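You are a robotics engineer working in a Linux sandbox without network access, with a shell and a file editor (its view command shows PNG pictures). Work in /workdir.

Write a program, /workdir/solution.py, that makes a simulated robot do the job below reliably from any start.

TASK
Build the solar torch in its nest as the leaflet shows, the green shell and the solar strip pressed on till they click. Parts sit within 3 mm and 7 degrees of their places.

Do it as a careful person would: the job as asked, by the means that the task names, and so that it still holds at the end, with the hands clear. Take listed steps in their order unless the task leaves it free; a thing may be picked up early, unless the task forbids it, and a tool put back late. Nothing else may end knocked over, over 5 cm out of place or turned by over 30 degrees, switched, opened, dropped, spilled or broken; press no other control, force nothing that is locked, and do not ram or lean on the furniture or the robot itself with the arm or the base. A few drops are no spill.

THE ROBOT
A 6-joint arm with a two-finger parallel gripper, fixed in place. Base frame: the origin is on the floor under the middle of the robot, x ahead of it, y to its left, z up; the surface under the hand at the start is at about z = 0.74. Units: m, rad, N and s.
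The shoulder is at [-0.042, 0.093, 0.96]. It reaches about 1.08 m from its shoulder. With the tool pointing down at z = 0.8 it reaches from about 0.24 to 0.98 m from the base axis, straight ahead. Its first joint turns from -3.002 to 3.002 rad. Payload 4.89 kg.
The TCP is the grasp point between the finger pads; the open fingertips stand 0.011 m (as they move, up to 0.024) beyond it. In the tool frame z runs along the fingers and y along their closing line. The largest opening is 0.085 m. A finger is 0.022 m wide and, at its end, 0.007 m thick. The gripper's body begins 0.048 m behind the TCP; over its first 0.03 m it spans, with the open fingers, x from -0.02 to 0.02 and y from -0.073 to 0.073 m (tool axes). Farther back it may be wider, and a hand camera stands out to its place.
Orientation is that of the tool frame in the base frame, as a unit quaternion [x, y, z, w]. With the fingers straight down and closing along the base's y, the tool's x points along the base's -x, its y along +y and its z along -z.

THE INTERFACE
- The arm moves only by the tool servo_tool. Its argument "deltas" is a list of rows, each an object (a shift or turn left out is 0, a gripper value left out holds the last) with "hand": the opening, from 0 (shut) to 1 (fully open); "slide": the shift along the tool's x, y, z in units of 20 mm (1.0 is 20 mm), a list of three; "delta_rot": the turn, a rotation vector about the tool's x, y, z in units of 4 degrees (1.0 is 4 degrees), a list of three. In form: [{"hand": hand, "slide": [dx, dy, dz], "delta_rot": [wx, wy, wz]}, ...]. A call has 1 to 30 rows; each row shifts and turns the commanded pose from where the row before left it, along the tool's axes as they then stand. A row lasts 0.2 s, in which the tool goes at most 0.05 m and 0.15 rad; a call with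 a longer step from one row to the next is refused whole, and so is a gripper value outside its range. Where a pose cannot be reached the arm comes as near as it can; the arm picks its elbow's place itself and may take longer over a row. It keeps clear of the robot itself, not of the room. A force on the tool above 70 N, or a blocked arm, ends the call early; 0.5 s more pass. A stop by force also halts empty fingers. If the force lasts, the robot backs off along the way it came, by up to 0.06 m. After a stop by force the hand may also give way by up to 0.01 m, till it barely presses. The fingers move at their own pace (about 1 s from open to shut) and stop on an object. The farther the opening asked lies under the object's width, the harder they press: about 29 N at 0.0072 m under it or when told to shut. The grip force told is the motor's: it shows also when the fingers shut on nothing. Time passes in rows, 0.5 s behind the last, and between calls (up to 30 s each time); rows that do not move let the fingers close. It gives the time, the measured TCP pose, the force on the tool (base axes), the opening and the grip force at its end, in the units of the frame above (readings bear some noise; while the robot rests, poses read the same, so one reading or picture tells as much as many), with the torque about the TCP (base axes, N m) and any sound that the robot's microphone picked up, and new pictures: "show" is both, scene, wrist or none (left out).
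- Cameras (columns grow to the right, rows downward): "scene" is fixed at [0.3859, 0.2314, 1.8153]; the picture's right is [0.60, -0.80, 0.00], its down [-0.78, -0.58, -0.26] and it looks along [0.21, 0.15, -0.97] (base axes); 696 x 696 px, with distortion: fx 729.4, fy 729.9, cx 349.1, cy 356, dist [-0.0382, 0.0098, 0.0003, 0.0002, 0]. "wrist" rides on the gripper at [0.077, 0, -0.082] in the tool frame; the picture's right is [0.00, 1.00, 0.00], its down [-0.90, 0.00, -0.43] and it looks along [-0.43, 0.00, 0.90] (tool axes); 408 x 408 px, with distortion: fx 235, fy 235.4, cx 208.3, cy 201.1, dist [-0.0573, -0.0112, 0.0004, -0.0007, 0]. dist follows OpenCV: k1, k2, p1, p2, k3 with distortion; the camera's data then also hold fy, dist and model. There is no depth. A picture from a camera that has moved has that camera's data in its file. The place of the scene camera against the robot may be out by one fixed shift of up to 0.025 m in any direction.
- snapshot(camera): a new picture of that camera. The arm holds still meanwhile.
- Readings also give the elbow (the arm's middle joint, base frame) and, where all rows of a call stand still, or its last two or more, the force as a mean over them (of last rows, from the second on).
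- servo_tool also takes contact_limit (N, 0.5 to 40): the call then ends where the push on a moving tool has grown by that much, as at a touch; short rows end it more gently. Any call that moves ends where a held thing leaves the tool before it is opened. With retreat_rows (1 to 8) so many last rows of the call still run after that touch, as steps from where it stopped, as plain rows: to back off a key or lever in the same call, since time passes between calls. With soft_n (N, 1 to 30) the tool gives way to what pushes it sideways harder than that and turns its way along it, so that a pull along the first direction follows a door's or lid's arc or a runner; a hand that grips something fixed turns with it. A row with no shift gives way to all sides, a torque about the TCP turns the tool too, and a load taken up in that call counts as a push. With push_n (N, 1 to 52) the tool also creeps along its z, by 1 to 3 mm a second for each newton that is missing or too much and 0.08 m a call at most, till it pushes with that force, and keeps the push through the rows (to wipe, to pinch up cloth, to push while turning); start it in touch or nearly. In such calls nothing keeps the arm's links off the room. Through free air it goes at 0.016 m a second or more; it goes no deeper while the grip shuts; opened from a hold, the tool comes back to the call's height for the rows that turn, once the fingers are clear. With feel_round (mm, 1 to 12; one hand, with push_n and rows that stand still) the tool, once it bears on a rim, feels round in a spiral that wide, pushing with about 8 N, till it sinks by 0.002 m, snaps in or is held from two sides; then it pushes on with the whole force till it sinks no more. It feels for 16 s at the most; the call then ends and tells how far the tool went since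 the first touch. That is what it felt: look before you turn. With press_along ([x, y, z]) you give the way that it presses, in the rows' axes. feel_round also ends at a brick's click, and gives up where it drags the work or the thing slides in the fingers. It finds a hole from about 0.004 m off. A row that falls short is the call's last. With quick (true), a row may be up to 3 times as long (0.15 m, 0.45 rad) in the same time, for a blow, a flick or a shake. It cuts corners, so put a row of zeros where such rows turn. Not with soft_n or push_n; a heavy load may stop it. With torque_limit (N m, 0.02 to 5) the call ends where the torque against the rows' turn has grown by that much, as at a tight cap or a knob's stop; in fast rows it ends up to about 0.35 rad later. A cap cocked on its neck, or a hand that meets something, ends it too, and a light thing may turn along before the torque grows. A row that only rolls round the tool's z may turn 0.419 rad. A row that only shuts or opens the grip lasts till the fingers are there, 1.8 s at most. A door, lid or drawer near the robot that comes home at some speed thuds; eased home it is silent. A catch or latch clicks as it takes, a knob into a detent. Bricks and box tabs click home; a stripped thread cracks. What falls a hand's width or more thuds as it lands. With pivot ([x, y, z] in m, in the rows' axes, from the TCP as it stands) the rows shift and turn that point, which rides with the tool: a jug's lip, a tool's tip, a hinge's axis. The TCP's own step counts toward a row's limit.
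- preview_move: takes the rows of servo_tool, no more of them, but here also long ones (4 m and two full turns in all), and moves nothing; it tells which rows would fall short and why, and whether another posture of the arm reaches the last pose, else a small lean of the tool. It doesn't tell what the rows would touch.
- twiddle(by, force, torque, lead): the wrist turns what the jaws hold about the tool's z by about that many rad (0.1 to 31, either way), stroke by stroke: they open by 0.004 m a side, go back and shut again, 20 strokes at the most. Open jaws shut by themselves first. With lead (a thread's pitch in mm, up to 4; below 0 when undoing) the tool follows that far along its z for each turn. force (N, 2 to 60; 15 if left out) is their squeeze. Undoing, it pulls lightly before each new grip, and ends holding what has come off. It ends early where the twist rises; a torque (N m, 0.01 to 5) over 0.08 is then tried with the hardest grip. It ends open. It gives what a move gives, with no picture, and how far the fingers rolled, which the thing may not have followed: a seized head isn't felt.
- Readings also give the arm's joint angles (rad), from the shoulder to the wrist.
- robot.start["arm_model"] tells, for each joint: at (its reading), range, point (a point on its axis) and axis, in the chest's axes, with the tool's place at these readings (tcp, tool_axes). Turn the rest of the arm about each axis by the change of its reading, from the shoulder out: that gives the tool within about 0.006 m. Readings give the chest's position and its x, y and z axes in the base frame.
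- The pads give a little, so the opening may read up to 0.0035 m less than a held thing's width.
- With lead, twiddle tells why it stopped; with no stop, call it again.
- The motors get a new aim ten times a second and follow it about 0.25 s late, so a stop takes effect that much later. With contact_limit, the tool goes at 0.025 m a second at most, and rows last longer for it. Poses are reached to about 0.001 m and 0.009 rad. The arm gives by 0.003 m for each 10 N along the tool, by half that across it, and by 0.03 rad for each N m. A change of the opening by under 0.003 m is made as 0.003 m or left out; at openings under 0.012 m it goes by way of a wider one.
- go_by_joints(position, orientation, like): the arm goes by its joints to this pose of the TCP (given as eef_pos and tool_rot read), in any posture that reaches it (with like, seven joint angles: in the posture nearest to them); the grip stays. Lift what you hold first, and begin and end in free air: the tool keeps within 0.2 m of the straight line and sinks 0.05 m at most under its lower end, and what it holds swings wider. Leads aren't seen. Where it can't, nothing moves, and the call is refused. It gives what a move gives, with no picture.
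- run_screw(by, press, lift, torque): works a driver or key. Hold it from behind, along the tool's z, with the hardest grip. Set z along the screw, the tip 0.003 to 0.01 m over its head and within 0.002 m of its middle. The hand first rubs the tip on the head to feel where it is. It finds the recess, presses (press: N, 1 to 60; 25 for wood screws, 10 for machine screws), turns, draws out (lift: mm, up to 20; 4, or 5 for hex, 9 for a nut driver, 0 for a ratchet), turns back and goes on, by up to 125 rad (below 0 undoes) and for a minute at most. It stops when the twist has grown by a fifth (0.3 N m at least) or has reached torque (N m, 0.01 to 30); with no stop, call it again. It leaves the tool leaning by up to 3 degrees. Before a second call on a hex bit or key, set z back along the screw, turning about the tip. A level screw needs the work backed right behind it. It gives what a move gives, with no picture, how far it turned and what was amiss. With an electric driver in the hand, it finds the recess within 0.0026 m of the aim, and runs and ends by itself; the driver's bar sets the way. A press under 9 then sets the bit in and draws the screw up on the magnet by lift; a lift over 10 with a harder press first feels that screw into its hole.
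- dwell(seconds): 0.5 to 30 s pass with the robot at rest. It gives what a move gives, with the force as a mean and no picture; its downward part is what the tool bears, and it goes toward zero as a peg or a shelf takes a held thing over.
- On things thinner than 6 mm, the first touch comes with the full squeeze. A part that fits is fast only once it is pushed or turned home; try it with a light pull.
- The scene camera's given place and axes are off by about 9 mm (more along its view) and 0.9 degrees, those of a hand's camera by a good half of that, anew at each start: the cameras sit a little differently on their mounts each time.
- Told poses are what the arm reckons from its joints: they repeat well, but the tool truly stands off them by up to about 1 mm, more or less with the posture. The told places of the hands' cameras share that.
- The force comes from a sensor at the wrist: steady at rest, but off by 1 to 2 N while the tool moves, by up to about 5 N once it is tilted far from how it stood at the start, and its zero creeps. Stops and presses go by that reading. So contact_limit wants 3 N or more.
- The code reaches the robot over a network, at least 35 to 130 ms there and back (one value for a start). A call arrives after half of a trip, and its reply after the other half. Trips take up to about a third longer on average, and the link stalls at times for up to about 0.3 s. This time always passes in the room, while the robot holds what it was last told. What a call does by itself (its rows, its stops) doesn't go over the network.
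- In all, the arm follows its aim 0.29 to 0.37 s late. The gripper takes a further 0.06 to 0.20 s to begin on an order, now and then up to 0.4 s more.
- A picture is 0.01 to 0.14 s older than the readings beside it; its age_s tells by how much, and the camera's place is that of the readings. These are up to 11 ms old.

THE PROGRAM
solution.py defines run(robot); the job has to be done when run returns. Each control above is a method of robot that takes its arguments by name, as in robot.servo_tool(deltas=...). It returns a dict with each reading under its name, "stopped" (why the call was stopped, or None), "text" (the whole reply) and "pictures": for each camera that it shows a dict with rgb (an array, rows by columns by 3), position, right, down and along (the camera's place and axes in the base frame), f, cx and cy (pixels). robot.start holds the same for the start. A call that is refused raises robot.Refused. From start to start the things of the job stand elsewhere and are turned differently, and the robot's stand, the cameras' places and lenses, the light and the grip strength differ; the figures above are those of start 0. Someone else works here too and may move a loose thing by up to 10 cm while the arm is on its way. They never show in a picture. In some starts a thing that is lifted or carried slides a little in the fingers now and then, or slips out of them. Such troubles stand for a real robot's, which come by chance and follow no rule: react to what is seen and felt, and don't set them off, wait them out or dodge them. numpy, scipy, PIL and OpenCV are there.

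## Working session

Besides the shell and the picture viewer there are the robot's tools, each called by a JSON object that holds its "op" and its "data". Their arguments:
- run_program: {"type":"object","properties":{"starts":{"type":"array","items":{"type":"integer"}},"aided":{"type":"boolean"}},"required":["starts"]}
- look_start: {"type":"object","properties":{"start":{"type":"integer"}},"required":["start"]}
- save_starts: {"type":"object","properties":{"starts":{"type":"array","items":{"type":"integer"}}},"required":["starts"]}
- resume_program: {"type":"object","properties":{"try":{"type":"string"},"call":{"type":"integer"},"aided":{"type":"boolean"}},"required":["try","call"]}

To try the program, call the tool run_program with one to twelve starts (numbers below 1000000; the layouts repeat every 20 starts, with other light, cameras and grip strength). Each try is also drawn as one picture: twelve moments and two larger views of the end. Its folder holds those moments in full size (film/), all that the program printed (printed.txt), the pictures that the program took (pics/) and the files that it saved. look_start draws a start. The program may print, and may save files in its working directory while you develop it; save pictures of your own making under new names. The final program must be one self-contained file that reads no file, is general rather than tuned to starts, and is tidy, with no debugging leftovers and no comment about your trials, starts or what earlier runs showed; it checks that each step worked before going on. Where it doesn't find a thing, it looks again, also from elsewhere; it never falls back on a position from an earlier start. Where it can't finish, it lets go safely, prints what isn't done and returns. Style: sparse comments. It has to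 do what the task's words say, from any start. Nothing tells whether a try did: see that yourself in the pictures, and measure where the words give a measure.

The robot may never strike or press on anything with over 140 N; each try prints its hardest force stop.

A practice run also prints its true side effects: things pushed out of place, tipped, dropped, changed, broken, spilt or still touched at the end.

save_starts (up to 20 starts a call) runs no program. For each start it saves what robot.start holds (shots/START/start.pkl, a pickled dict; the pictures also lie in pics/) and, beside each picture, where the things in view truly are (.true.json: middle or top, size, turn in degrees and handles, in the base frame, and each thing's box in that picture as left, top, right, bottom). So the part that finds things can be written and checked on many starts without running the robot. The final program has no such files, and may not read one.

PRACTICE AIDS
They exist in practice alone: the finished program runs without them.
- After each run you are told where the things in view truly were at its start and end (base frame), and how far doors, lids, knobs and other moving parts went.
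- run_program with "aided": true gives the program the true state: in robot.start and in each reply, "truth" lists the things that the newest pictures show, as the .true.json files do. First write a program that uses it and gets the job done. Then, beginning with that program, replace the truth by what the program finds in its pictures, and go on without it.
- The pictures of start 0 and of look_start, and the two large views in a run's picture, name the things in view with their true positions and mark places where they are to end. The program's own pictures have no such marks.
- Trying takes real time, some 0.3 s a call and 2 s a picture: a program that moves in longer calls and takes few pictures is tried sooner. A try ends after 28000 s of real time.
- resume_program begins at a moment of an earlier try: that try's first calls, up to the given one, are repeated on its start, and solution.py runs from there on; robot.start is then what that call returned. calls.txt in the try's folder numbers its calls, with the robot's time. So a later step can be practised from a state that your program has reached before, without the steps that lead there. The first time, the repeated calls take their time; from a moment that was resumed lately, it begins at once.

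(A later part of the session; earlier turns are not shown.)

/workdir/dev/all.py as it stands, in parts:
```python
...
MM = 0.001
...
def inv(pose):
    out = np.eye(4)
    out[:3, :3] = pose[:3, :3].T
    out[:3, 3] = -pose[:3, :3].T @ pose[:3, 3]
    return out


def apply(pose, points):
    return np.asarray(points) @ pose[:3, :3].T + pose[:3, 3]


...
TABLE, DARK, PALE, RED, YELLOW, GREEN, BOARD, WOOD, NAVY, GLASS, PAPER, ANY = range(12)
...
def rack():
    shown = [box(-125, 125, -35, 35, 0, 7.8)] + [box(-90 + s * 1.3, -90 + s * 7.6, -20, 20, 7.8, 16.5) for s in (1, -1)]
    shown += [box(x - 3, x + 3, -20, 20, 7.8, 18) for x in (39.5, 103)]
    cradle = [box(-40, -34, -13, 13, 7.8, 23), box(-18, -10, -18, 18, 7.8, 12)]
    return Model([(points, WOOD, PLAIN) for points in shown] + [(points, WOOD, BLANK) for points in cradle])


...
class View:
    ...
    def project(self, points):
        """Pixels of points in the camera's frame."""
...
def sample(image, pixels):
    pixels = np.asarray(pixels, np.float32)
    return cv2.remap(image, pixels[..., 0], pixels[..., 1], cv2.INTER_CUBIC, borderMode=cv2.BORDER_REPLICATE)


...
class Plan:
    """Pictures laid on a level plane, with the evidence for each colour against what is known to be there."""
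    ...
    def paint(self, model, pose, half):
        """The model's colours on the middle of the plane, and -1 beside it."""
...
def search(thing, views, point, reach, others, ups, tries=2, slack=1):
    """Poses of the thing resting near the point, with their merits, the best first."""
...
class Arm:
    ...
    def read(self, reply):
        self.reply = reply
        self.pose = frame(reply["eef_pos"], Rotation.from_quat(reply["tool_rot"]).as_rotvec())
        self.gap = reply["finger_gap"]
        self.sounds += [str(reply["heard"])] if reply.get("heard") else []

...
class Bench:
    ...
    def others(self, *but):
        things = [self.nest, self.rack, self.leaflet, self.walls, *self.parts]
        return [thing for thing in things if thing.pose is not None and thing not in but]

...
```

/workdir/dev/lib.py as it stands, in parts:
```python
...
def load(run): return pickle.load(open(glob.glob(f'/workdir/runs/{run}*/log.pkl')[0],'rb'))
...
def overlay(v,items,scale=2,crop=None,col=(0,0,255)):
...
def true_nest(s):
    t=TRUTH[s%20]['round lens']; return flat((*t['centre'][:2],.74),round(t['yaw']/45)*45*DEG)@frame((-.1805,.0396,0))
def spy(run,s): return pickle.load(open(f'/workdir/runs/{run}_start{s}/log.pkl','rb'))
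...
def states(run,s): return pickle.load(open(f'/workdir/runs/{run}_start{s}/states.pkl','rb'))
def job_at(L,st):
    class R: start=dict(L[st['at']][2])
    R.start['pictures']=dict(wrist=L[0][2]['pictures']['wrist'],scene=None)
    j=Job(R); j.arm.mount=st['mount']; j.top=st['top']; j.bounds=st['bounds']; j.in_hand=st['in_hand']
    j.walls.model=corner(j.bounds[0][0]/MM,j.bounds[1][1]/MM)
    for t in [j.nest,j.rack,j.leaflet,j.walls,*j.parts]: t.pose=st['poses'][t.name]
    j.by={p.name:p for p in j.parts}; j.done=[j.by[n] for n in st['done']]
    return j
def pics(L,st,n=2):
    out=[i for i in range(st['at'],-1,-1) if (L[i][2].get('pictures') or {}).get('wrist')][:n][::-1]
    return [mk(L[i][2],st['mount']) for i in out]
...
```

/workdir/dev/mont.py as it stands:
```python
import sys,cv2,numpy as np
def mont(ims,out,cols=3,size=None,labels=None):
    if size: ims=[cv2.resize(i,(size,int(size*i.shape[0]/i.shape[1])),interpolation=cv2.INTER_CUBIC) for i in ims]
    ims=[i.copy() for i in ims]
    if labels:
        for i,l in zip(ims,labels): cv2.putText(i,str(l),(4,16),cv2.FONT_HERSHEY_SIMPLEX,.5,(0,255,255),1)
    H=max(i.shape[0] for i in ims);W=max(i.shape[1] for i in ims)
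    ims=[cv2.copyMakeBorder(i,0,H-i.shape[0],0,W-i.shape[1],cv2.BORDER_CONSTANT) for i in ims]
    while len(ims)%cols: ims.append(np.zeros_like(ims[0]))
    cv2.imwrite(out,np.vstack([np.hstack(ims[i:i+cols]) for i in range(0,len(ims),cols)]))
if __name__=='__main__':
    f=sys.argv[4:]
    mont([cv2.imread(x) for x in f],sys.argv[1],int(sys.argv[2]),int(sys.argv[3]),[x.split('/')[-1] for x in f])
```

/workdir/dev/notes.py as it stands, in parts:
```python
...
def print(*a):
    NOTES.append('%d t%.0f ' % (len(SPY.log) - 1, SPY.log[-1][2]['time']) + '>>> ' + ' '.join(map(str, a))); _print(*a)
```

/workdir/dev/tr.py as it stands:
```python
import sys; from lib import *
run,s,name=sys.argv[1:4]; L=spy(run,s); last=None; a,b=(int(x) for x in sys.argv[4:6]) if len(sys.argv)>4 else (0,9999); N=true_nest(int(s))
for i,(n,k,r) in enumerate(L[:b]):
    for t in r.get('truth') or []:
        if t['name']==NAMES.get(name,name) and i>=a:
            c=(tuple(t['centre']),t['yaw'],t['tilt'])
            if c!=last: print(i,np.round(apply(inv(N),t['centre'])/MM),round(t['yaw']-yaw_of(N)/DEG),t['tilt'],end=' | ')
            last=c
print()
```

View /workdir/runs/015_start8/film.png

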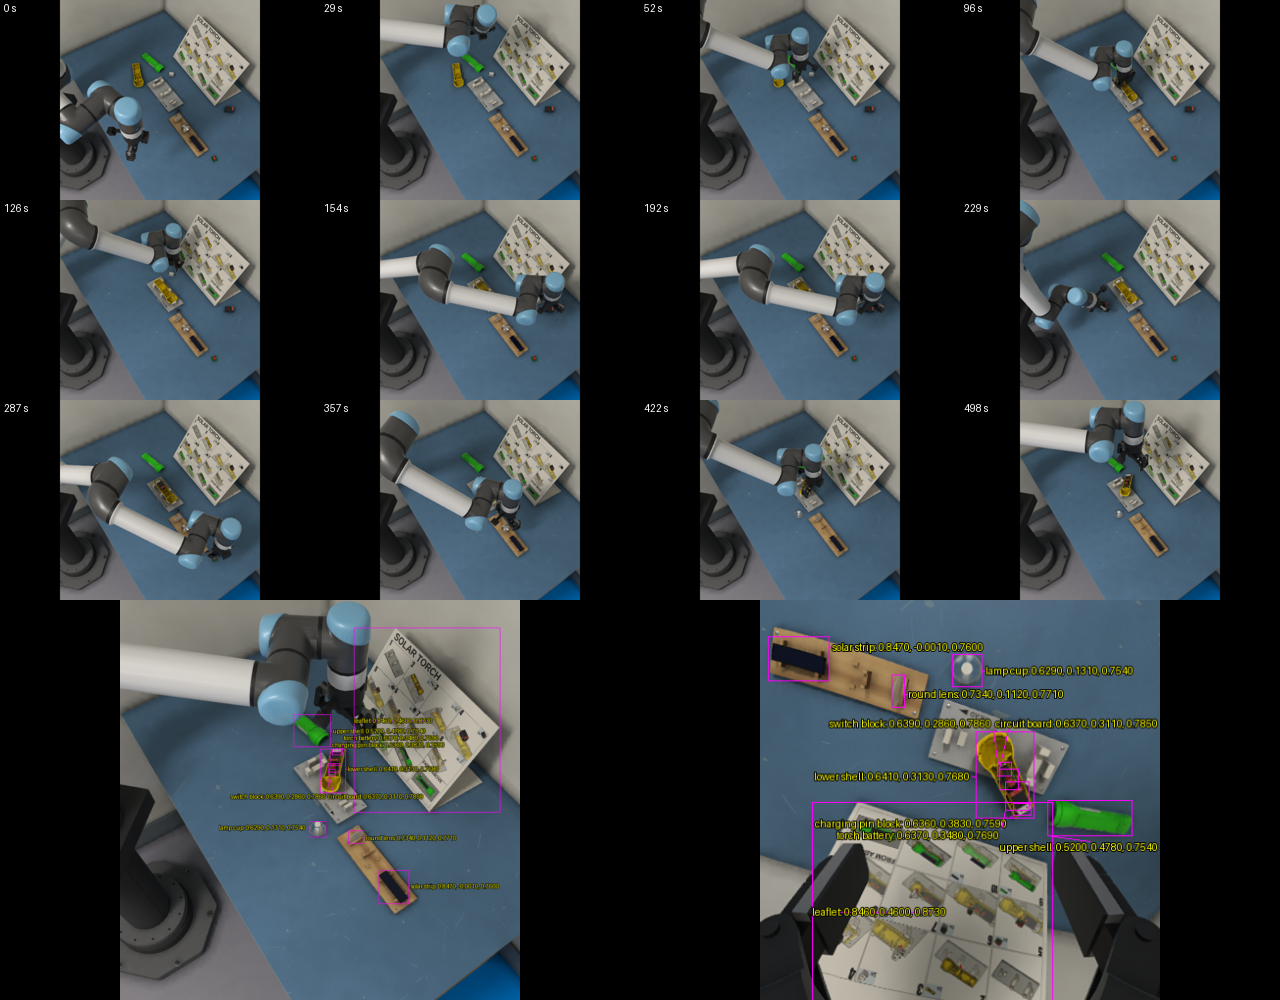

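```bash
cd /workdir; python3 dev/tr.py 015 8 "lamp cup" 110; awk '$1>=117 && $1<=142' runs/015_start8/notes.txt | cut -c1-150; echo; python3 dev/tr.py 015 2 "lamp cup" 110;  awk '$1>=117 && $1<=175' runs/015_start2/notes.txt | grep -e cup -e lens | cut -c1-140 | head -40; grep -h -e "down lamp" -e "off seat lamp cup \[-\?[0-9]\." runs/015_start{5,6,7,9,10,12}/notes.txt
```

```text
118 t362 settle lamp cup 0.362 0.443
118 t362 truth lamp cup err [1.79 -1.44 -0.68] yaw 90 tilt 1/90
118 t362 off seat lamp cup [184.69 -39.76 -5.66] [-0. 0.90 0.365]
120 t366 hover lamp cup 0.269 0.268 [-0.32 0.346 -0.01]
122 t370 gripped lamp cup 40.10 [0.487 -0.00 0.69] 59.00
124 t374 in hand lamp cup [[0.275 1.01] [0.332 3.66] [0.35 6.31] [0.227 8.49]]
124 t374 slid [-0.01 -0.30 6.31] [-0. 0.29 -0.]
124 t374 truth lamp cup err [3.12 -0.26 -5.79] yaw -58 tilt 3/89
126 t377 down lamp cup [0 0] -1.51 -3.07 [-0.12 -0.21 1.50] False
131 t389 torch [0.80 0.81 0.412 0.506] [-0.33 -0.93 0.177] [2.56 -0.06 0.007]
131 t389 settle lamp cup 0.29 0.18
131 t389 inspect lamp cup [[0.519 0.208] [0.282 0.202] [0.349 0.138] [0.28 0.167] [0.123 0.244] [0.354 0.39]]
131 t389 truth lamp cup err [4.65 2.10 -3.56] yaw 176 tilt 5/117
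131 t389 off seat lamp cup [4.55 1.42 -1.40] [0. 3.33 -3.89]
133 t395 hover lamp cup 0.311 0.174 [0.28 0.014 0.018]
135 t404 gripped lamp cup 42.80 [0.574 0.00 -0.06] 59.00
136 t405 >>> lamp cup: it left the fingers
141 t418 torch [0.122 0.129 0.135 0.128] [-0.11 0.84 0.088] [-2.69 0.008 -0.14]
141 t418 inspect lamp cup [[0.143 0.528] [0.062 0.523] [0.118 0.462] [0.077 0.465] [0.089 0.442]]
141 t418 truth lamp cup err [-8.31 91.57 -0.34] yaw -143 tilt 30/180
141 t418 off seat lamp cup [5.41 -12.53 -24.58] [0. -29.73 12.38]
141 t418 >>> lamp cup: there is no way to take it

117 t336 settle lamp cup 0.328 0.19
117 t336 inspect lamp cup [[0.372 0.199] [0.333 0.128] [0.2 0.207] [0.218 0.153] [0.147 0.182] [0.365 0.374]]
117 t336 truth lamp cup err [2.36 1.44 -1.52] yaw 179 tilt 4/124
117 t336 off seat lamp cup [3.40 0.617 0.00] [-0. 1.98 -4.15]
119 t341 hover lamp cup 0.297 0.183 [0.154 -0.16 0.006]
121 t346 gripped lamp cup 38.00 [-0.44 0.00 0.196] 59.00
123 t348 in hand lamp cup [[0.16 0.075] [0.09 3.16] [0.007 5.62] [-0.02 9.32]]
123 t348 truth lamp cup err [3.01 2.24 0.516] yaw 179 tilt 3/121
125 t351 down lamp cup [0 0] 3.16 3.03 [1.04 0.366 -3.18] False
130 t363 settle lamp cup 0.385 0.351
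130 t363 truth lamp cup err [1.26 1.56 -1.94] yaw 177 tilt 4/121
130 t363 off seat lamp cup [1.15 0.079 -0.54] [0. -2.52 -0.64]
132 t371 settle lens 0.46 0.03
132 t371 inspect lens [[0.00 0.] [0.85 0.228]]
132 t371 truth lens err [-1.29 1.27 -0.22] yaw 0 tilt 0/90
132 t371 off seat lens [102.41 -37.04 -5.56] [0. 0.031 0.744]
134 t375 hover lens 0.81 0.87 [0.115 -0.06 -0.]
136 t379 gripped lens 2.40 [-0.53 -0.00 -0.52] 16.30
138 t383 in hand lens [[0.472 -0.84] [0.402 2.94] [0.334 5.41] [0.233 8.88]]
138 t383 truth lens err [-2.24 0.738 -0.03] yaw -56 tilt 4/87
140 t385 down lens [0 0] 13.81 9.01 [0.092 0.307 -13.82] True
143 t388 down lens [1 0] 14.91 9.09 [0.205 -0.19 -14.94] True
146 t391 down lens [-1 0] 14.11 9.06 [-0.12 -0.59 -14.11] True
149 t394 down lens [0 1] 14.24 9.01 [0.157 -0.27 -14.25] True
152 t396 down lens [0 -1] 14.89 9.14 [-0.57 -0.29 -14.86] True
155 t399 down lens [1 1] 15.04 9.00 [-0.21 -0.97 -15.04] True
158 t402 down lens [-1 -1] 14.88 9.12 [-0.26 -0.40 -14.88] True
161 t405 down lens [1 -1] 15.39 9.15 [0.082 -0.00 -15.40] True
164 t408 down lens [-1 1] 15.13 8.97 [-0.78 -0.76 -15.10] True
165 t409 >>> lens: it does not go in
174 t427 inspect lens [[0.84 0.85]]
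174 t427 truth lens err [0.3 -1.19 0.80] yaw -123 tilt 90/0
174 t427 off seat lens [-90.09 -142.03 -29.01] [-0. 89.63 -4.98]
174 t427 >>> lens: there is no way to take it
97 t293 down lamp cup [0 0] 2.66 2.81 [0.169 -0.12 -2.67] False
102 t305 off seat lamp cup [-0.67 -0.27 0.00] [0. 1.40 -0.16]
119 t353 off seat lamp cup [-0.55 -0.19 0.00] [0. 0.631 -0.09]
156 t399 down lamp cup [0 0] 2.06 2.11 [0.137 -0.08 -2.07] False
161 t410 off seat lamp cup [-0.31 -0.39 0.00] [0. 1.16 0.014]
180 t467 off seat lamp cup [-0.31 -0.13 0.00] [0. 1.21 -0.09]
107 t313 down lamp cup [0 0] 2.18 2.02 [-0.23 -0.53 -2.22] False
112 t325 off seat lamp cup [-0.29 -0.25 0.00] [0. 1.22 -0.09]
133 t385 off seat lamp cup [-0.55 -0.33 -0.12] [-0. 1.12 -0.09]
98 t284 down lamp cup [0 0] 2.99 2.35 [-0.53 0.258 -2.98] False
103 t295 off seat lamp cup [0.057 0.424 -1.45] [0. 2.09 0.89]
120 t341 off seat lamp cup [0.061 0.072 0.00] [-0. 1.02 0.2]
102 t293 down lamp cup [0 0] 2.24 2.25 [0.172 -0.25 -2.25] False
107 t304 off seat lamp cup [-0.26 -0.03 0.00] [-0. 0.81 0.339]
126 t361 off seat lamp cup [-0.49 0.024 0.00] [0. 0.793 0.13]
97 t271 down lamp cup [0 0] 2.07 2.23 [0.343 0.117 -2.06] False
102 t282 off seat lamp cup [0.035 -0.39 0.00] [-0. 1.07 -0.34]
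119 t327 off seat lamp cup [-0.03 -0.21 0.00] [-0. 0.689 -0.31]Traceback (most recent call last):
  File "/workdir/dev/tr.py", line 2, in <module>
    run,s,name=sys.argv[1:4]; L=spy(run,s); last=None; a,b=(int(x) for x in sys.argv[4:6]) if len(sys.argv)>4 else (0,9999); N=true_nest(int(s))
                                                       ^^^
ValueError: not enough values to unpack (expected 2, got 1)
Traceback (most recent call last):
  File "/workdir/dev/tr.py", line 2, in <module>
    run,s,name=sys.argv[1:4]; L=spy(run,s); last=None; a,b=(int(x) for x in sys.argv[4:6]) if len(sys.argv)>4 else (0,9999); N=true_nest(int(s))
                                                       ^^^
ValueError: not enough values to unpack (expected 2, got 1)
```

```bash
cd /workdir; sed -i 's/a,b=(int(x) for x in sys.argv\[4:6\]) if len(sys.argv)>4 else (0,9999)/a,b=([int(x) for x in sys.argv[4:6]]+[0,9999][len(sys.argv)-4:])/' dev/tr.py; python3 dev/tr.py 015 8 "lamp cup" 110 137; python3 dev/tr.py 015 2 "lamp cup" 100; awk '$1>=100 && $1<=116' runs/015_start2/notes.txt | grep -e cup | cut -c1-140; grep -h "settle lamp" runs/015_start{5,6,7,9,10,12}/notes.txt | cut -d' ' -f6- | tr '\n' '|'
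cat > dev/t_a.py <<'E'
from lib import *
ims=[]
for s in (8,2,5):
    L=spy('015',s); st=[x for x in states('015',s) if x['part']=='lamp cup' and x['tag']=='inspect'][0]; j=job_at(L,st); k=j.by['lamp cup']
    for v in pics(L,st):
        c=(k.middle,50); ims.append(overlay(v,[],3,c)); ims.append(overlay(v,[(k.model,k.pose),(j.rack.model,j.rack.pose)],3,c))
mont(ims,'/tmp/a.png',4)
E
python3 dev/t_a.py
```

```text
110 [244. -40.  31.] -90 90 | 122 [244. -41.  31.] -100 90 | 123 [244. -41.  55.] -99 90 | 124 [58. -2. 63.] 58 89 | 125 [59. -1. 59.] 54 89 | 126 [58. -1. 45.] 178 98 | 127 [60. -1. 41.] 180 117 | 135 [60. -2. 43.] 179 119 | 136 [  93. -100.   14.] 155 180 | 
100 [244. -40.  31.] 270 90 | 108 [244. -40.  31.] 166 90 | 109 [244. -40.  55.] 163 90 | 110 [58. -3. 63.] 112 91 | 111 [57. -2. 59.] 91 90 | 112 [58. -2. 45.] 164 100 | 113 [60. -1. 42.] 177 124 | 121 [60. -1. 41.] 182 124 | 122 [60. -1. 64.] 182 124 | 123 [56. -4. 64.] 181 121 | 124 [56. -4. 54.] 181 121 | 125 [57. -3. 42.] 181 121 | 126 [59. -2. 41.] 181 121 | 138 [61. -2. 42.] 184 143 | 139 [75. -2. 44.] 192 177 | 140 [75. -2. 44.] 192 176 | 141 [73. -2. 44.] 191 170 | 142 [76. -1. 44.] 191 176 | 143 [76. -2. 44.] 192 176 | 144 [71. -1. 45.] 192 168 | 145 [73. -1. 44.] 192 173 | 146 [76. -1. 44.] 192 176 | 147 [72. -2. 45.] 192 170 | 148 [75. -1. 44.] 193 174 | 149 [76. -1. 44.] 193 176 | 150 [72. -1. 45.] 194 170 | 151 [74. -2. 45.] 191 174 | 152 [76. -2. 44.] 191 176 | 153 [72. -2. 45.] 190 169 | 154 [77. -1. 44.] 194 177 | 156 [73. -1. 45.] 194 170 | 157 [75. -3. 45.] 191 175 | 158 [76. -2. 44.] 191 176 | 159 [72. -2. 45.] 191 170 | 160 [76. -2. 44.] 191 177 | 161 [77. -2. 44.] 191 177 | 162 [74. -2. 45.] 191 172 | 163 [75. -1. 45.] 194 175 | 164 [76. -1. 44.] 195 176 | 165 [72. -1. 45.] 194 170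 | 166 [73. -1. 45.] 194 170 | 167 [61.  0. 43.] 186 138 | 
104 t309 settle lamp cup 0.355 0.426
104 t309 truth lamp cup err [1.76 0.98 -0.20] yaw 89 tilt 1/90
104 t309 off seat lamp cup [186.44 -38.60 -6.54] [-0. -1.03 -0.59]
106 t313 hover lamp cup 0.288 0.382 [-0.12 -0.13 0.006]
108 t318 gripped lamp cup 40.40 [0.226 0.00 0.34] 59.00
110 t322 in hand lamp cup [[0.393 0.487] [0.412 2.82] [0.479 5.12] [0.168 8.47]]
110 t322 truth lamp cup err [1.68 1.19 -3.65] yaw -112 tilt 3/91
112 t324 down lamp cup [0 0] -0.82 -2.52 [-0.53 -0.16 0.82] False
0.774 0.586|0.80 0.224|0.723 0.103|0.796 0.582|0.768 0.204|0.735 0.035|0.768 0.557|0.751 0.213|0.712 0.079|0.81 0.591|0.622 0.189|0.772 0.075|0.81 0.577|0.751 0.251|0.781 0.09|0.80 0.596|0.773 0.22|0.772 0.092|
```

View /tmp/a.png

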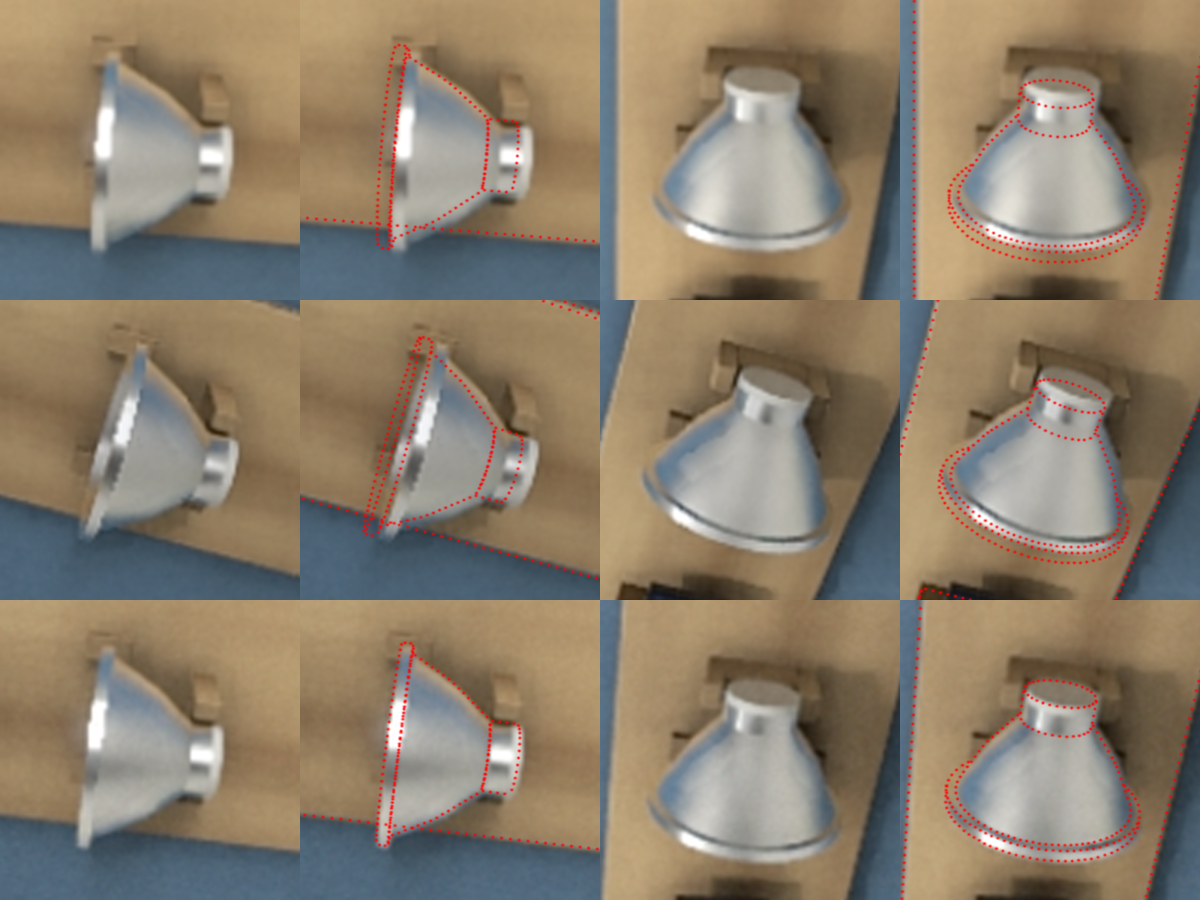

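```bash
cd /workdir; for s in 7 10 12; do echo == $s; a=$(grep "push" runs/015_start$s/notes.txt | head -1 | cut -d' ' -f1); awk -v a=$a '$1>=a-1' runs/015_start$s/notes.txt | grep -v -e "in hand" -e "not found" -e "find solar" -e slid | cut -c1-130 | head -24; python3 dev/tr.py 015 $s "solar strip" $a;  python3 dev/tr.py 015 $s "green shell" $((a-3)); done
```

```text
== 7
151 t432 touch -0.01 -1.19
152 t434 push 23 [-0.14 0.191 1.70] [snap]
156 t444 torch [0.538 0.557] [-0.01 0.593 0.053] [-3.00 -0.05 0.395]
158 t452 settle solar strip 0.714 0.366
158 t452 truth solar strip err [7.05 -0.22 -0.73] yaw -0 tilt 3/0
158 t452 off seat solar strip [358.37 -41.18 -39.58] [6.56 0.04 -0.40]
160 t456 hover solar strip 0.695 0.661 [-0.08 0.033 -0.01]
162 t460 gripped solar strip 24.80 [-0.31 0.00 0.196] 39.00
164 t464 truth solar strip err [6.94 -0.49 -2.24] yaw 0 tilt 3/7
166 t466 down solar strip [0 0] 2.89 2.59 [-0.51 0.19 -2.90] False
171 t478 torch [0.486 0.67] [0.217 1.01 0.166] [-3.00 -0.03 0.087]
171 t478 settle solar strip 0.753 0.263
171 t478 truth solar strip err [8.10 -1.76 0.644] yaw 1 tilt 5/3
171 t478 off seat solar strip [1.39 -1.39 0.00] [6.57 2.81 0.718]
174 t486 touch -0.30 0.103
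175 t488 push 23 [0.118 -0.32 1.23] []
176 t490 push 29 [0.219 -0.31 1.33] []
177 t492 push 36 [0.319 -0.31 1.43] []
181 t504 torch [0.374 0.486] [0.188 0.85 0.054] [3.00 -0.02 0.253]
181 t504 settle solar strip 0.739 0.29
181 t504 truth solar strip err [7.04 -1.08 0.321] yaw 1 tilt 6/3
181 t504 detour solar strip [0.388 0.326 -0.86] 0.048 [0.002 0.001 1.00]
184 t518 hover solar strip 0.746 0.607 [-1.14 -1.22 -0.07]
186 t522 gripped solar strip 35.70 [0.307 0.00 -0.58] 61.72
152 [340. -40.  20.] 0 0 | 163 [340. -40.  45.] 0 0 | 164 [-18.   3.  77.] 0 7 | 165 [-19.   3.  69.] 0 7 | 166 [-18.   2.  62.] 0 7 | 167 [-18.   2.  59.] 0 3 | 186 [-18.  -2.  60.] 2 5 | 187 [-19.   1.  60.] 3 3 | 
149 [ 2.  1. 55.] 0 3 | 152 [ 2.  1. 54.] 0 3 | 175 [ 2.  2. 54.] 0 3 | 186 [ 2. -1. 54.] 2 4 | 187 [ 2.  2. 54.] 0 3 | 
== 10
156 t437 touch 0.355 0.588
157 t439 push 23 [-0.00 0.87 1.09] [snap]
161 t450 torch [0.666 0.71] [0.384 0.229 0.323] [3.00 -0.00 -0.61]
163 t458 settle solar strip 0.731 0.283
163 t458 truth solar strip err [11.96 -0.44 -1.22] yaw -0 tilt 2/0
163 t458 off seat solar strip [358.65 -36.35 -35.99] [-1.19 0.183 3.47]
165 t462 hover solar strip 0.665 0.703 [-0.08 0.155 -0.01]
167 t466 gripped solar strip 25.20 [0.095 -0.00 0.407] 39.00
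169 t471 truth solar strip err [12.64 -0.61 -0.99] yaw 0 tilt 3/1
171 t474 down solar strip [0 0] 4.24 4.04 [0.107 0.239 -4.23] False
176 t485 torch [0.522 0.751] [0.289 0.295 0.225] [3.00 0.005 -0.76]
176 t485 settle solar strip 0.72 -0.09
176 t485 truth solar strip err [13.71 -0.78 -0.97] yaw 1 tilt 10/3
176 t485 off seat solar strip [1.40 -0.50 0.00] [6.44 2.12 0.454]
179 t493 touch -0.68 1.34
180 t496 push 23 [0.196 -0.59 1.42] []
181 t498 push 29 [0.265 -0.94 1.54] []
182 t500 push 36 [0.404 -1.51 1.47] []
186 t512 torch [0.516 0.734] [0.141 0.125 0.338] [3.00 0.035 -0.54]
186 t512 settle solar strip 0.687 0.152
186 t512 truth solar strip err [13.63 -1.31 0.358] yaw 1 tilt 9/3
186 t512 detour solar strip [0.075 0.127 -0.99] 0.037 [0.004 0.005 1.00]
188 t520 hover solar strip 0.661 0.749 [0.053 -0.17 0.048]
190 t524 gripped solar strip 0.00 [-0.26 -0.00 0.458] 50.76
157 [337. -40.  20.] 3 0 | 167 [336. -41.  20.] 3 0 | 168 [337. -40.  44.] 3 0 | 169 [-22.  -1.  78.] -1 1 | 170 [-22.  -0.  68.] -1 1 | 171 [-22.  -0.  62.] -1 1 | 172 [-22.  -0.  59.] -1 3 | 180 [-22.  -0.  59.] -1 2 | 181 [-22.   1.  59.] -1 2 | 182 [-22.   1.  59.] -1 1 | 183 [-22.  -0.  59.] -1 3 | 190 [-23.  -1.  59.] -1 2 | 192 [-23.  -1.  60.] -1 2 | 
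154 [ 2. -1. 55.] -1 3 | 157 [ 2.  1. 54.] -1 1 | 158 [ 2. -1. 54.] -1 3 | 179 [ 1. -0. 54.] -1 3 | 180 [ 2.  1. 54.] -1 1 | 182 [ 2.  1. 54.] -1 0 | 183 [ 2. -1. 54.] -1 3 | 190 [ 0. -1. 54.] 0 1 | 192 [ 1. -1. 54.] 0 2 | 
== 12
137 t374 touch 0.578 -0.30
138 t376 push 23 [-0.43 2.35 1.40] [snap]
142 t385 torch [0.557 0.542] [0.422 -0.54 0.045] [-3.00 0.006 -0.15]
144 t393 settle solar strip 0.726 0.379
144 t393 truth solar strip err [7.39 -0.56 -0.67] yaw -0 tilt 1/0
144 t393 off seat solar strip [358.44 -37.47 -40.20] [4.32 -0.25 0.137]
146 t397 hover solar strip 0.701 0.684 [0.017 0.112 -0.01]
148 t401 gripped solar strip 24.80 [-0.56 0.00 0.373] 39.00
150 t406 truth solar strip err [7.08 -0.32 -2.10] yaw -0 tilt 3/4
152 t408 down solar strip [0 0] 3.59 3.43 [-0.49 0.568 -3.61] False
157 t419 torch [0.53 0.442] [0.112 -0.65 -0.05] [-3.00 0.007 -0.00]
157 t419 settle solar strip 0.748 0.354
157 t419 truth solar strip err [7.84 0.014 -0.98] yaw 0 tilt 2/0
157 t419 off seat solar strip [1.31 1.06 0.00] [4.56 1.33 0.051]
160 t427 touch 0.266 -1.55
161 t429 push 23 [0.275 -0.63 0.301] []
162 t431 push 29 [0.204 -0.56 0.405] []
163 t433 push 36 [0.345 -0.85 0.49] []
167 t444 torch [0.51 0.587] [0.282 0.545 0.127] [-3.00 -0. -0.06]
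167 t444 settle solar strip 0.416 0.054
167 t444 inspect solar strip [[0.00 0.] [0.00 0.] [0.00 0.] [0.00 0.] [0.84 0.552]]
167 t444 truth solar strip err [-0.14 -0.45 0.44] yaw -0 tilt 1/3
167 t444 detour solar strip [0.228 -0.12 -0.97] 0.037 [0.003 -0. 1.00]
170 t459 hover solar strip 0.83 0.91 [-0.00 0.52 -0.03]
138 [340. -40.  20.] 0 0 | 149 [340. -40.  45.] 0 0 | 150 [-17.   3.  78.] 0 4 | 151 [-17.   1.  68.] 0 4 | 152 [-17.   1.  62.] 0 4 | 153 [-17.   1.  60.] 0 0 | 160 [-17.   3.  60.] 0 3 | 161 [-17.   4.  60.] 0 3 | 172 [-16.  -1.  64.] 6 29 | 173 [-16.  -1.  64.] 6 28 | 174 [-16.   3.  77.] 14 87 | 175 [-16.   3.  78.] 14 87 | 176 [-17.  64.   5.] 2 161 | 
135 [ 0. -2. 55.] 0 3 | 137 [ 0. -1. 55.] 0 0 | 138 [ 1.  1. 54.] 0 3 | 139 [ 1. -1. 54.] 0 0 | 153 [ 0. -1. 54.] 0 0 | 160 [ 1. -0. 54.] 0 3 | 161 [ 1.  1. 54.] 0 3 | 172 [ 1. -1. 54.] 2 5 | 173 [ 1. -1. 54.] 1 5 | 174 [ 0.  2. 54.] 1 3 | 
```

```bash
cd /workdir; grep -e "lower shell" -e "torch" runs/015_start6/notes.txt | head -24 | grep -v -e "in hand" | cut -c1-110; python3 dev/tr.py 015 6 "lower shell" 18 48; grep -B4 -A2 "not where" runs/015_start6/notes.txt | cut -c1-170;  grep "find circ" runs/015_start6/notes.txt | head -1| cut -c1-170; grep -B1 "been moved" runs/015_start9/notes.txt; python3 dev/tr.py 015 9 "green shell" 0 135;  grep "find switch" runs/015_start10/notes.txt | cut -c1-170
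```

```text
12 t51 find lower shell [[0.706 0.563]] err [-0.43 0.328 -0.60] yaw -0 tilt 5/5
14 t72 inspect lower shell [[0.667 0.668] [0.389 0.672] [0.324 0.614] [0.327 0.535] [0.165 -0.05]]
14 t72 truth lower shell err [-2.30 0.022 -0.11] yaw -0 tilt 5/5
14 t72 off seat lower shell [-254.95 0.91 -16.49] [1.71 -4.46 18.64]
16 t77 hover lower shell 0.656 0.727 [1.26 0.312 -0.31]
18 t82 gripped lower shell 37.10 [0.065 -0.00 0.19] 56.00
20 t86 truth lower shell err [-1.54 0.437 0.797] yaw -0 tilt 0/1
22 t90 down lower shell [0 0] 8.85 -10.30 [-0.05 -0.20 -8.85] True
25 t93 down lower shell [1 0] 7.96 -10.30 [-0.51 0.287 -7.95] True
28 t97 down lower shell [-1 0] 7.15 -10.30 [0.353 0.069 -7.15] True
31 t101 down lower shell [0 1] 7.85 -10.30 [-0.4 0.399 -7.85] True
34 t104 down lower shell [0 -1] 7.86 -10.30 [-0.61 -0.04 -7.85] True
37 t108 down lower shell [1 1] 7.96 -10.30 [-0.09 0.542 -7.95] True
40 t112 down lower shell [-1 -1] 7.05 -10.30 [0.281 -0.11 -7.06] True
43 t116 down lower shell [1 -1] 7.96 -10.29 [-0.45 -0.46 -7.96] True
46 t120 down lower shell [-1 1] 7.05 -10.30 [-0.06 0.325 -7.05] True
47 t121 >>> lower shell: it does not go in
56 t139 inspect lower shell [[0.86 0.663] [0.482 0.599] [0.324 0.539] [0.233 0.593] [0.119 -0.09]]
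56 t139 truth lower shell err [0.186 -0.15 -1.14] yaw -1 tilt 5/5
56 t139 off seat lower shell [61.73 -231.40 -16.54] [1.34 -4.74 -0.35]
58 t146 hover lower shell 0.85 0.87 [0.095 0.225 -0.04]
60 t152 gripped lower shell 37.10 [0.163 0.00 0.071] 56.00
18 [-252.    3.   10.] 19 5 | 19 [-252.    3.   35.] 19 5 | 20 [ 2. -0. 53.] 0 1 | 21 [ 3.  1. 44.] 0 2 | 22 [ 4. -0. 36.] 0 6 | 23 [ 4. -0. 45.] 0 5 | 24 [ 5. -0. 45.] 0 5 | 25 [ 6.  1. 36.] 0 6 | 26 [ 5. -0. 45.] 0 5 | 27 [ 2. -0. 45.] 0 5 | 28 [ 2. -0. 35.] 0 6 | 29 [ 2. -0. 45.] 0 6 | 30 [ 4.  1. 45.] -1 6 | 31 [ 4.  1. 35.] -1 6 | 32 [ 4.  1. 46.] 0 6 | 33 [ 4. -1. 46.] 0 6 | 34 [ 4. -1. 35.] 0 6 | 35 [ 4. -1. 45.] 0 6 | 36 [ 4.  2. 46.] 0 6 | 37 [ 4.  2. 35.] 0 6 | 38 [ 4.  2. 45.] 0 6 | 39 [ 2. -1. 46.] 0 6 | 40 [ 2. -1. 35.] 0 6 | 41 [ 2. -1. 45.] 0 6 | 42 [ 5. -1. 46.] 0 6 | 43 [ 5. -1. 36.] 0 6 | 44 [ 6. -1. 45.] 0 6 | 45 [ 2.  1. 45.] 0 6 | 46 [ 2.  1. 35.] 0 6 | 47 [ 2.  1. 45.] 0 6 | 
100 t258 truth battery err [-1.77 1.25 1.56] yaw 2 tilt 6/3
100 t258 off seat battery [-1.54 0.216 0.81] [2.86 2.47 1.85]
102 t267 inspect circuit board [[0.18 -0.32] [0.13 -0.40] [0.127 -0.75] [0.104 -0.77] [0.074 -0.81]]
102 t267 find circuit board [[0.58 0.33]] err [-0.47 1.22 0.182] yaw -0 tilt 0/0
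102 t267 >>> circuit board: it is not where it was
105 t279 inspect circuit board [[0.647 0.469] [0.488 0.345] [0.351 0.157] [0.322 0.173] [0.269 0.132]]
105 t279 truth circuit board err [-0.47 1.19 -0.52] yaw -1 tilt 0/0
12 t51 find circuit board [[0.747 0.212]] err [0.068 1.19 -0.29] yaw -0 tilt 0/0
124 t354 hover green shell 0.644 0.055 [0.078 0.304 0.]
124 t354 >>> green shell: it has been moved
0 [-387.   99.   14.] -27 0 | 124 [-448.   81.   14.] -23 0 | 132 [-449.   82.   14.] -23 0 | 133 [-447.   82.   39.] -23 0 | 134 [ 0. -2. 74.] 0 3 | 
13 t55 find switch [[0.732 0.184]] err [-1.05 -0.00 -0.13] yaw 0 tilt 0/0
76 t230 find switch [[0.706 0.427]] err [0.516 -0.43 -0.19] yaw 0 tilt 0/0
```

```bash
cd /workdir; cat > dev/slips.py <<'E'
import sys,re; from lib import *
for d in sorted(sum((glob.glob(f'/workdir/runs/{r}_start*') for r in sys.argv[1:]),[])):
    L=pickle.load(open(d+'/log.pkl','rb')); s=int(d.split('start')[-1]); N=true_nest(s); notes=open(d+'/notes.txt').read().splitlines()
    for i,(n,k,r) in enumerate(L):
        if r.get('stopped') and 'left the tool' in r['stopped']:
            g=[x for x in notes if ' gripped ' in x and int(x.split()[0])<i][-1]; gi=int(g.split()[0]); name=re.search(r'gripped ([a-z ]+) ',g).group(1)
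            t=[t for j in range(i,min(i+12,len(L))) for t in L[j][2].get('truth') or [] if t['name']==NAMES[name]]
            print(d[-12:],name,'call',i,'+%d'%(i-gi),r['stopped'][:18],'of',len(k['deltas']),'dt %.1f'%(r['time']-L[gi][2]['time']),'from',np.round(apply(inv(N),L[gi][2]['eef_pos'])/MM),'at',np.round(apply(inv(N),r['eef_pos'])/MM),'->',(np.round(apply(inv(N),t[-1]['centre'])/MM),t[-1]['tilt']) if t else None)
E
python3 dev/slips.py 011 015
```

```text
s/011_start0 circuit board call 79 +1 stopped in row 2:  of 2 dt 1.2 from [ 28. 143.  29.] at [ 28. 143.  55.] -> (array([ 8.,  1., 63.]), 3)
s/011_start1 battery call 50 +2 stopped in row 19: of 30 dt 5.7 from [ 220. -142.   34.] at [ 86. -68.  98.] -> (array([-32.,  -1.,  65.]), 3)
/015_start10 green shell call 134 +2 stopped in row 6:  of 30 dt 3.2 from [-108.   89.   23.] at [-99.  80. 108.] -> (array([-12.,   6.,  96.]), 2)
/015_start10 solar strip call 192 +2 stopped in row 3:  of 3 dt 2.0 from [-7. -4. 84.] at [ -7.  -4. 107.] -> (array([-23.,  -1.,  60.]), 2)
s/015_start7 solar strip call 187 +1 stopped in row 2:  of 2 dt 0.9 from [-3. -5. 81.] at [ -3.  -5. 100.] -> (array([-19.,   1.,  60.]), 3)
```

```bash
cd /workdir; for s in 5 6 7 9 10 12; do grep -e "settle lens" -e "down lens" -e "off seat lens \[-\?[0-9]\." runs/015_start$s/notes.txt | cut -d' ' -f3- | sed 's/lens //' | tr '\n' '|'; echo; done
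cat > dev/t_a.py <<'E'
from lib import *
ims=[]
for s in (5,6,10):
    L=spy('015',s); st=[x for x in states('015',s) if x['part']=='lens' and x['tag']=='inspect'][-1]; j=job_at(L,st); k=j.lens
    for v in pics(L,st):
        c=(k.middle,50); ims.append(overlay(v,[],3,c)); ims.append(overlay(v,[(k.model,k.pose)],3,c))
mont(ims,'/tmp/a.png',4)
E
python3 dev/t_a.py
```

```text
settle 0.81 0.468|down [0 0] 9.11 8.48 [-0.48 0.391 -9.08] False|settle 0.705 0.273|off seat [-0.81 0.066 0.00] [-0. -0.13 0.086]|
settle 0.80 0.559|down [0 0] 8.31 8.44 [-0.39 -0.29 -8.29] False|settle 0.714 0.439|off seat [-0.73 0.185 0.00] [0. -1.89 0.038]|
settle 0.768 0.403|down [0 0] 8.93 8.92 [-0.01 -0.21 -8.93] False|settle 0.644 0.47|off seat [-0.74 0.149 0.00] [-0. -0.70 -0.02]|
settle 0.81 0.449|down [0 0] 8.82 9.48 [0.121 -0.06 -8.83] False|settle 0.343 0.402|off seat [-0.13 0.296 0.00] [0. 1.52 2.18]|
settle 0.85 0.555|down [0 0] 8.95 9.33 [0.385 -0.37 -8.97] False|settle 0.717 0.444|off seat [-0.71 0.004 -0.02] [-0. -2.27 -0.03]|
settle 0.80 0.4|down [0 0] 8.85 8.56 [-0.42 0.354 -8.83] False|settle 0.733 0.446|off seat [-0.74 0.01 0.00] [-0. 0.418 0.506]|
```

View /tmp/a.png

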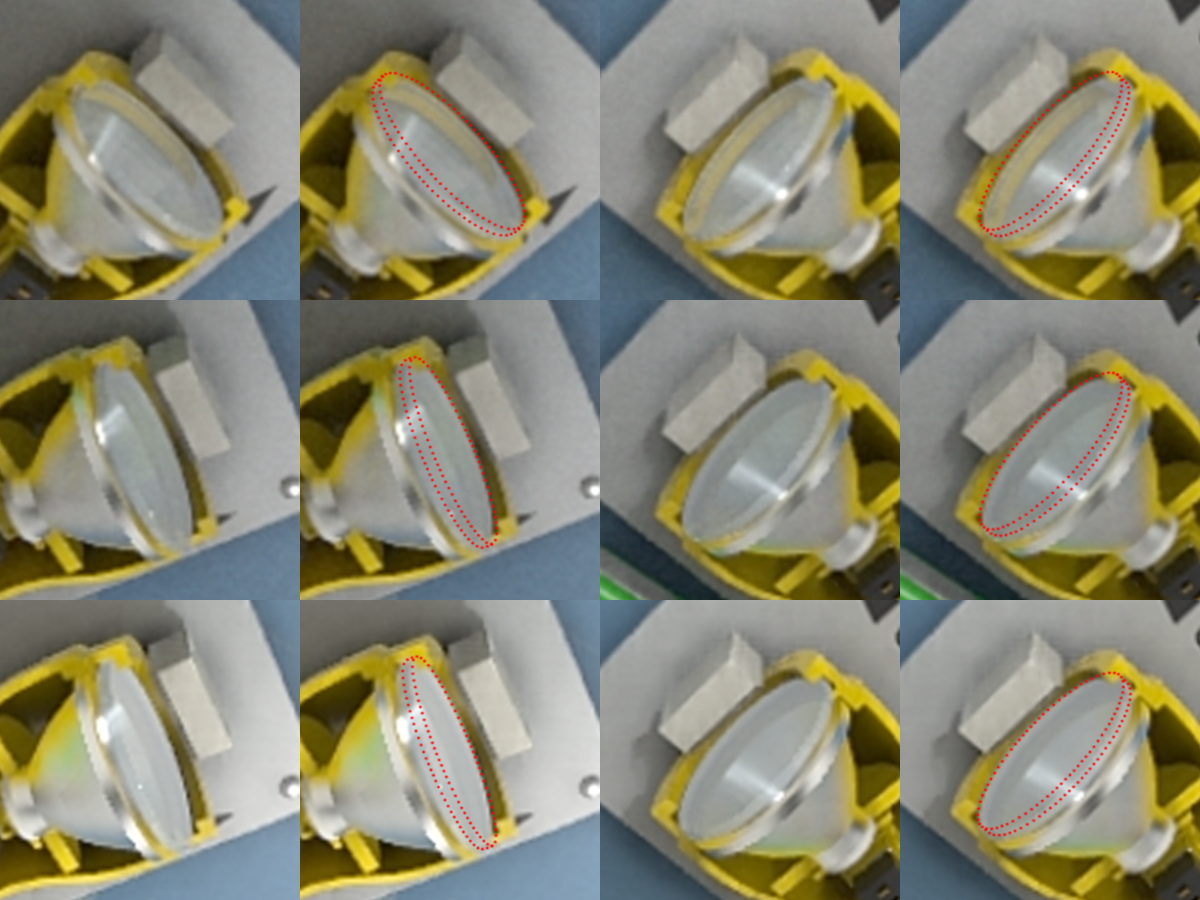

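```bash
cd /workdir; cat > dev/t_b.py <<'E'
from lib import *
ims=[]
for s in (5,6,7,9,10,12,2,8):
    L=spy('015',s); S=[x for x in states('015',s) if x['part']=='switch' and x['tag']=='inspect']
    for st in (S[-2],S[-1]):
        j=job_at(L,st); k=j.by['switch']; v=pics(L,st)[0]
        P=apply(k.pose,np.array([(x,y,19.5) for x in (-4,-2,2,4) for y in (-3.5,3.5)])*MM); t=sample(v.tones,v.project(apply(inv(v.pose),P))[None])[0]
        print(s,np.median(t,0),end=' ')
    print()
    if s in (5,6,7,9):
        m=k.model; step=m.radius/22; pl=Plan([v],k.middle,36*step,step,j.others(k)); c=pl.paint(m,k.pose,36)
        e=np.uint8((pl.evidence[...,DARK]+1)*127); im=np.dstack([e,e,e]); im[...,2]=np.where(c==DARK,255,e); ims.append(cv2.resize(im,None,fx=3,fy=3,interpolation=0))
mont(ims,'/tmp/a.png',4)
E
python3 dev/t_b.py
```

```text
5 [-0.77  0.03  0.05] 5 [-0.7   0.01  0.02] 
6 [-0.8   0.04  0.08] 6 [-0.68  0.02  0.03] 
7 [-0.68  0.06  0.08] 7 [-0.72  0.03  0.02] 
9 [-0.73  0.02  0.06] 9 [-0.72  0.01  0.03] 
10 [-0.81  0.04  0.07] 10 [-0.7   0.02  0.02] 
12 [-0.74  0.03  0.08] 12 [-0.69  0.01  0.02] 
2 [-0.8   0.02  0.05] 2 [-0.74  0.02  0.04] 
8 [-0.68  0.02  0.04] 8 [-0.68  0.02  0.03] 
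```

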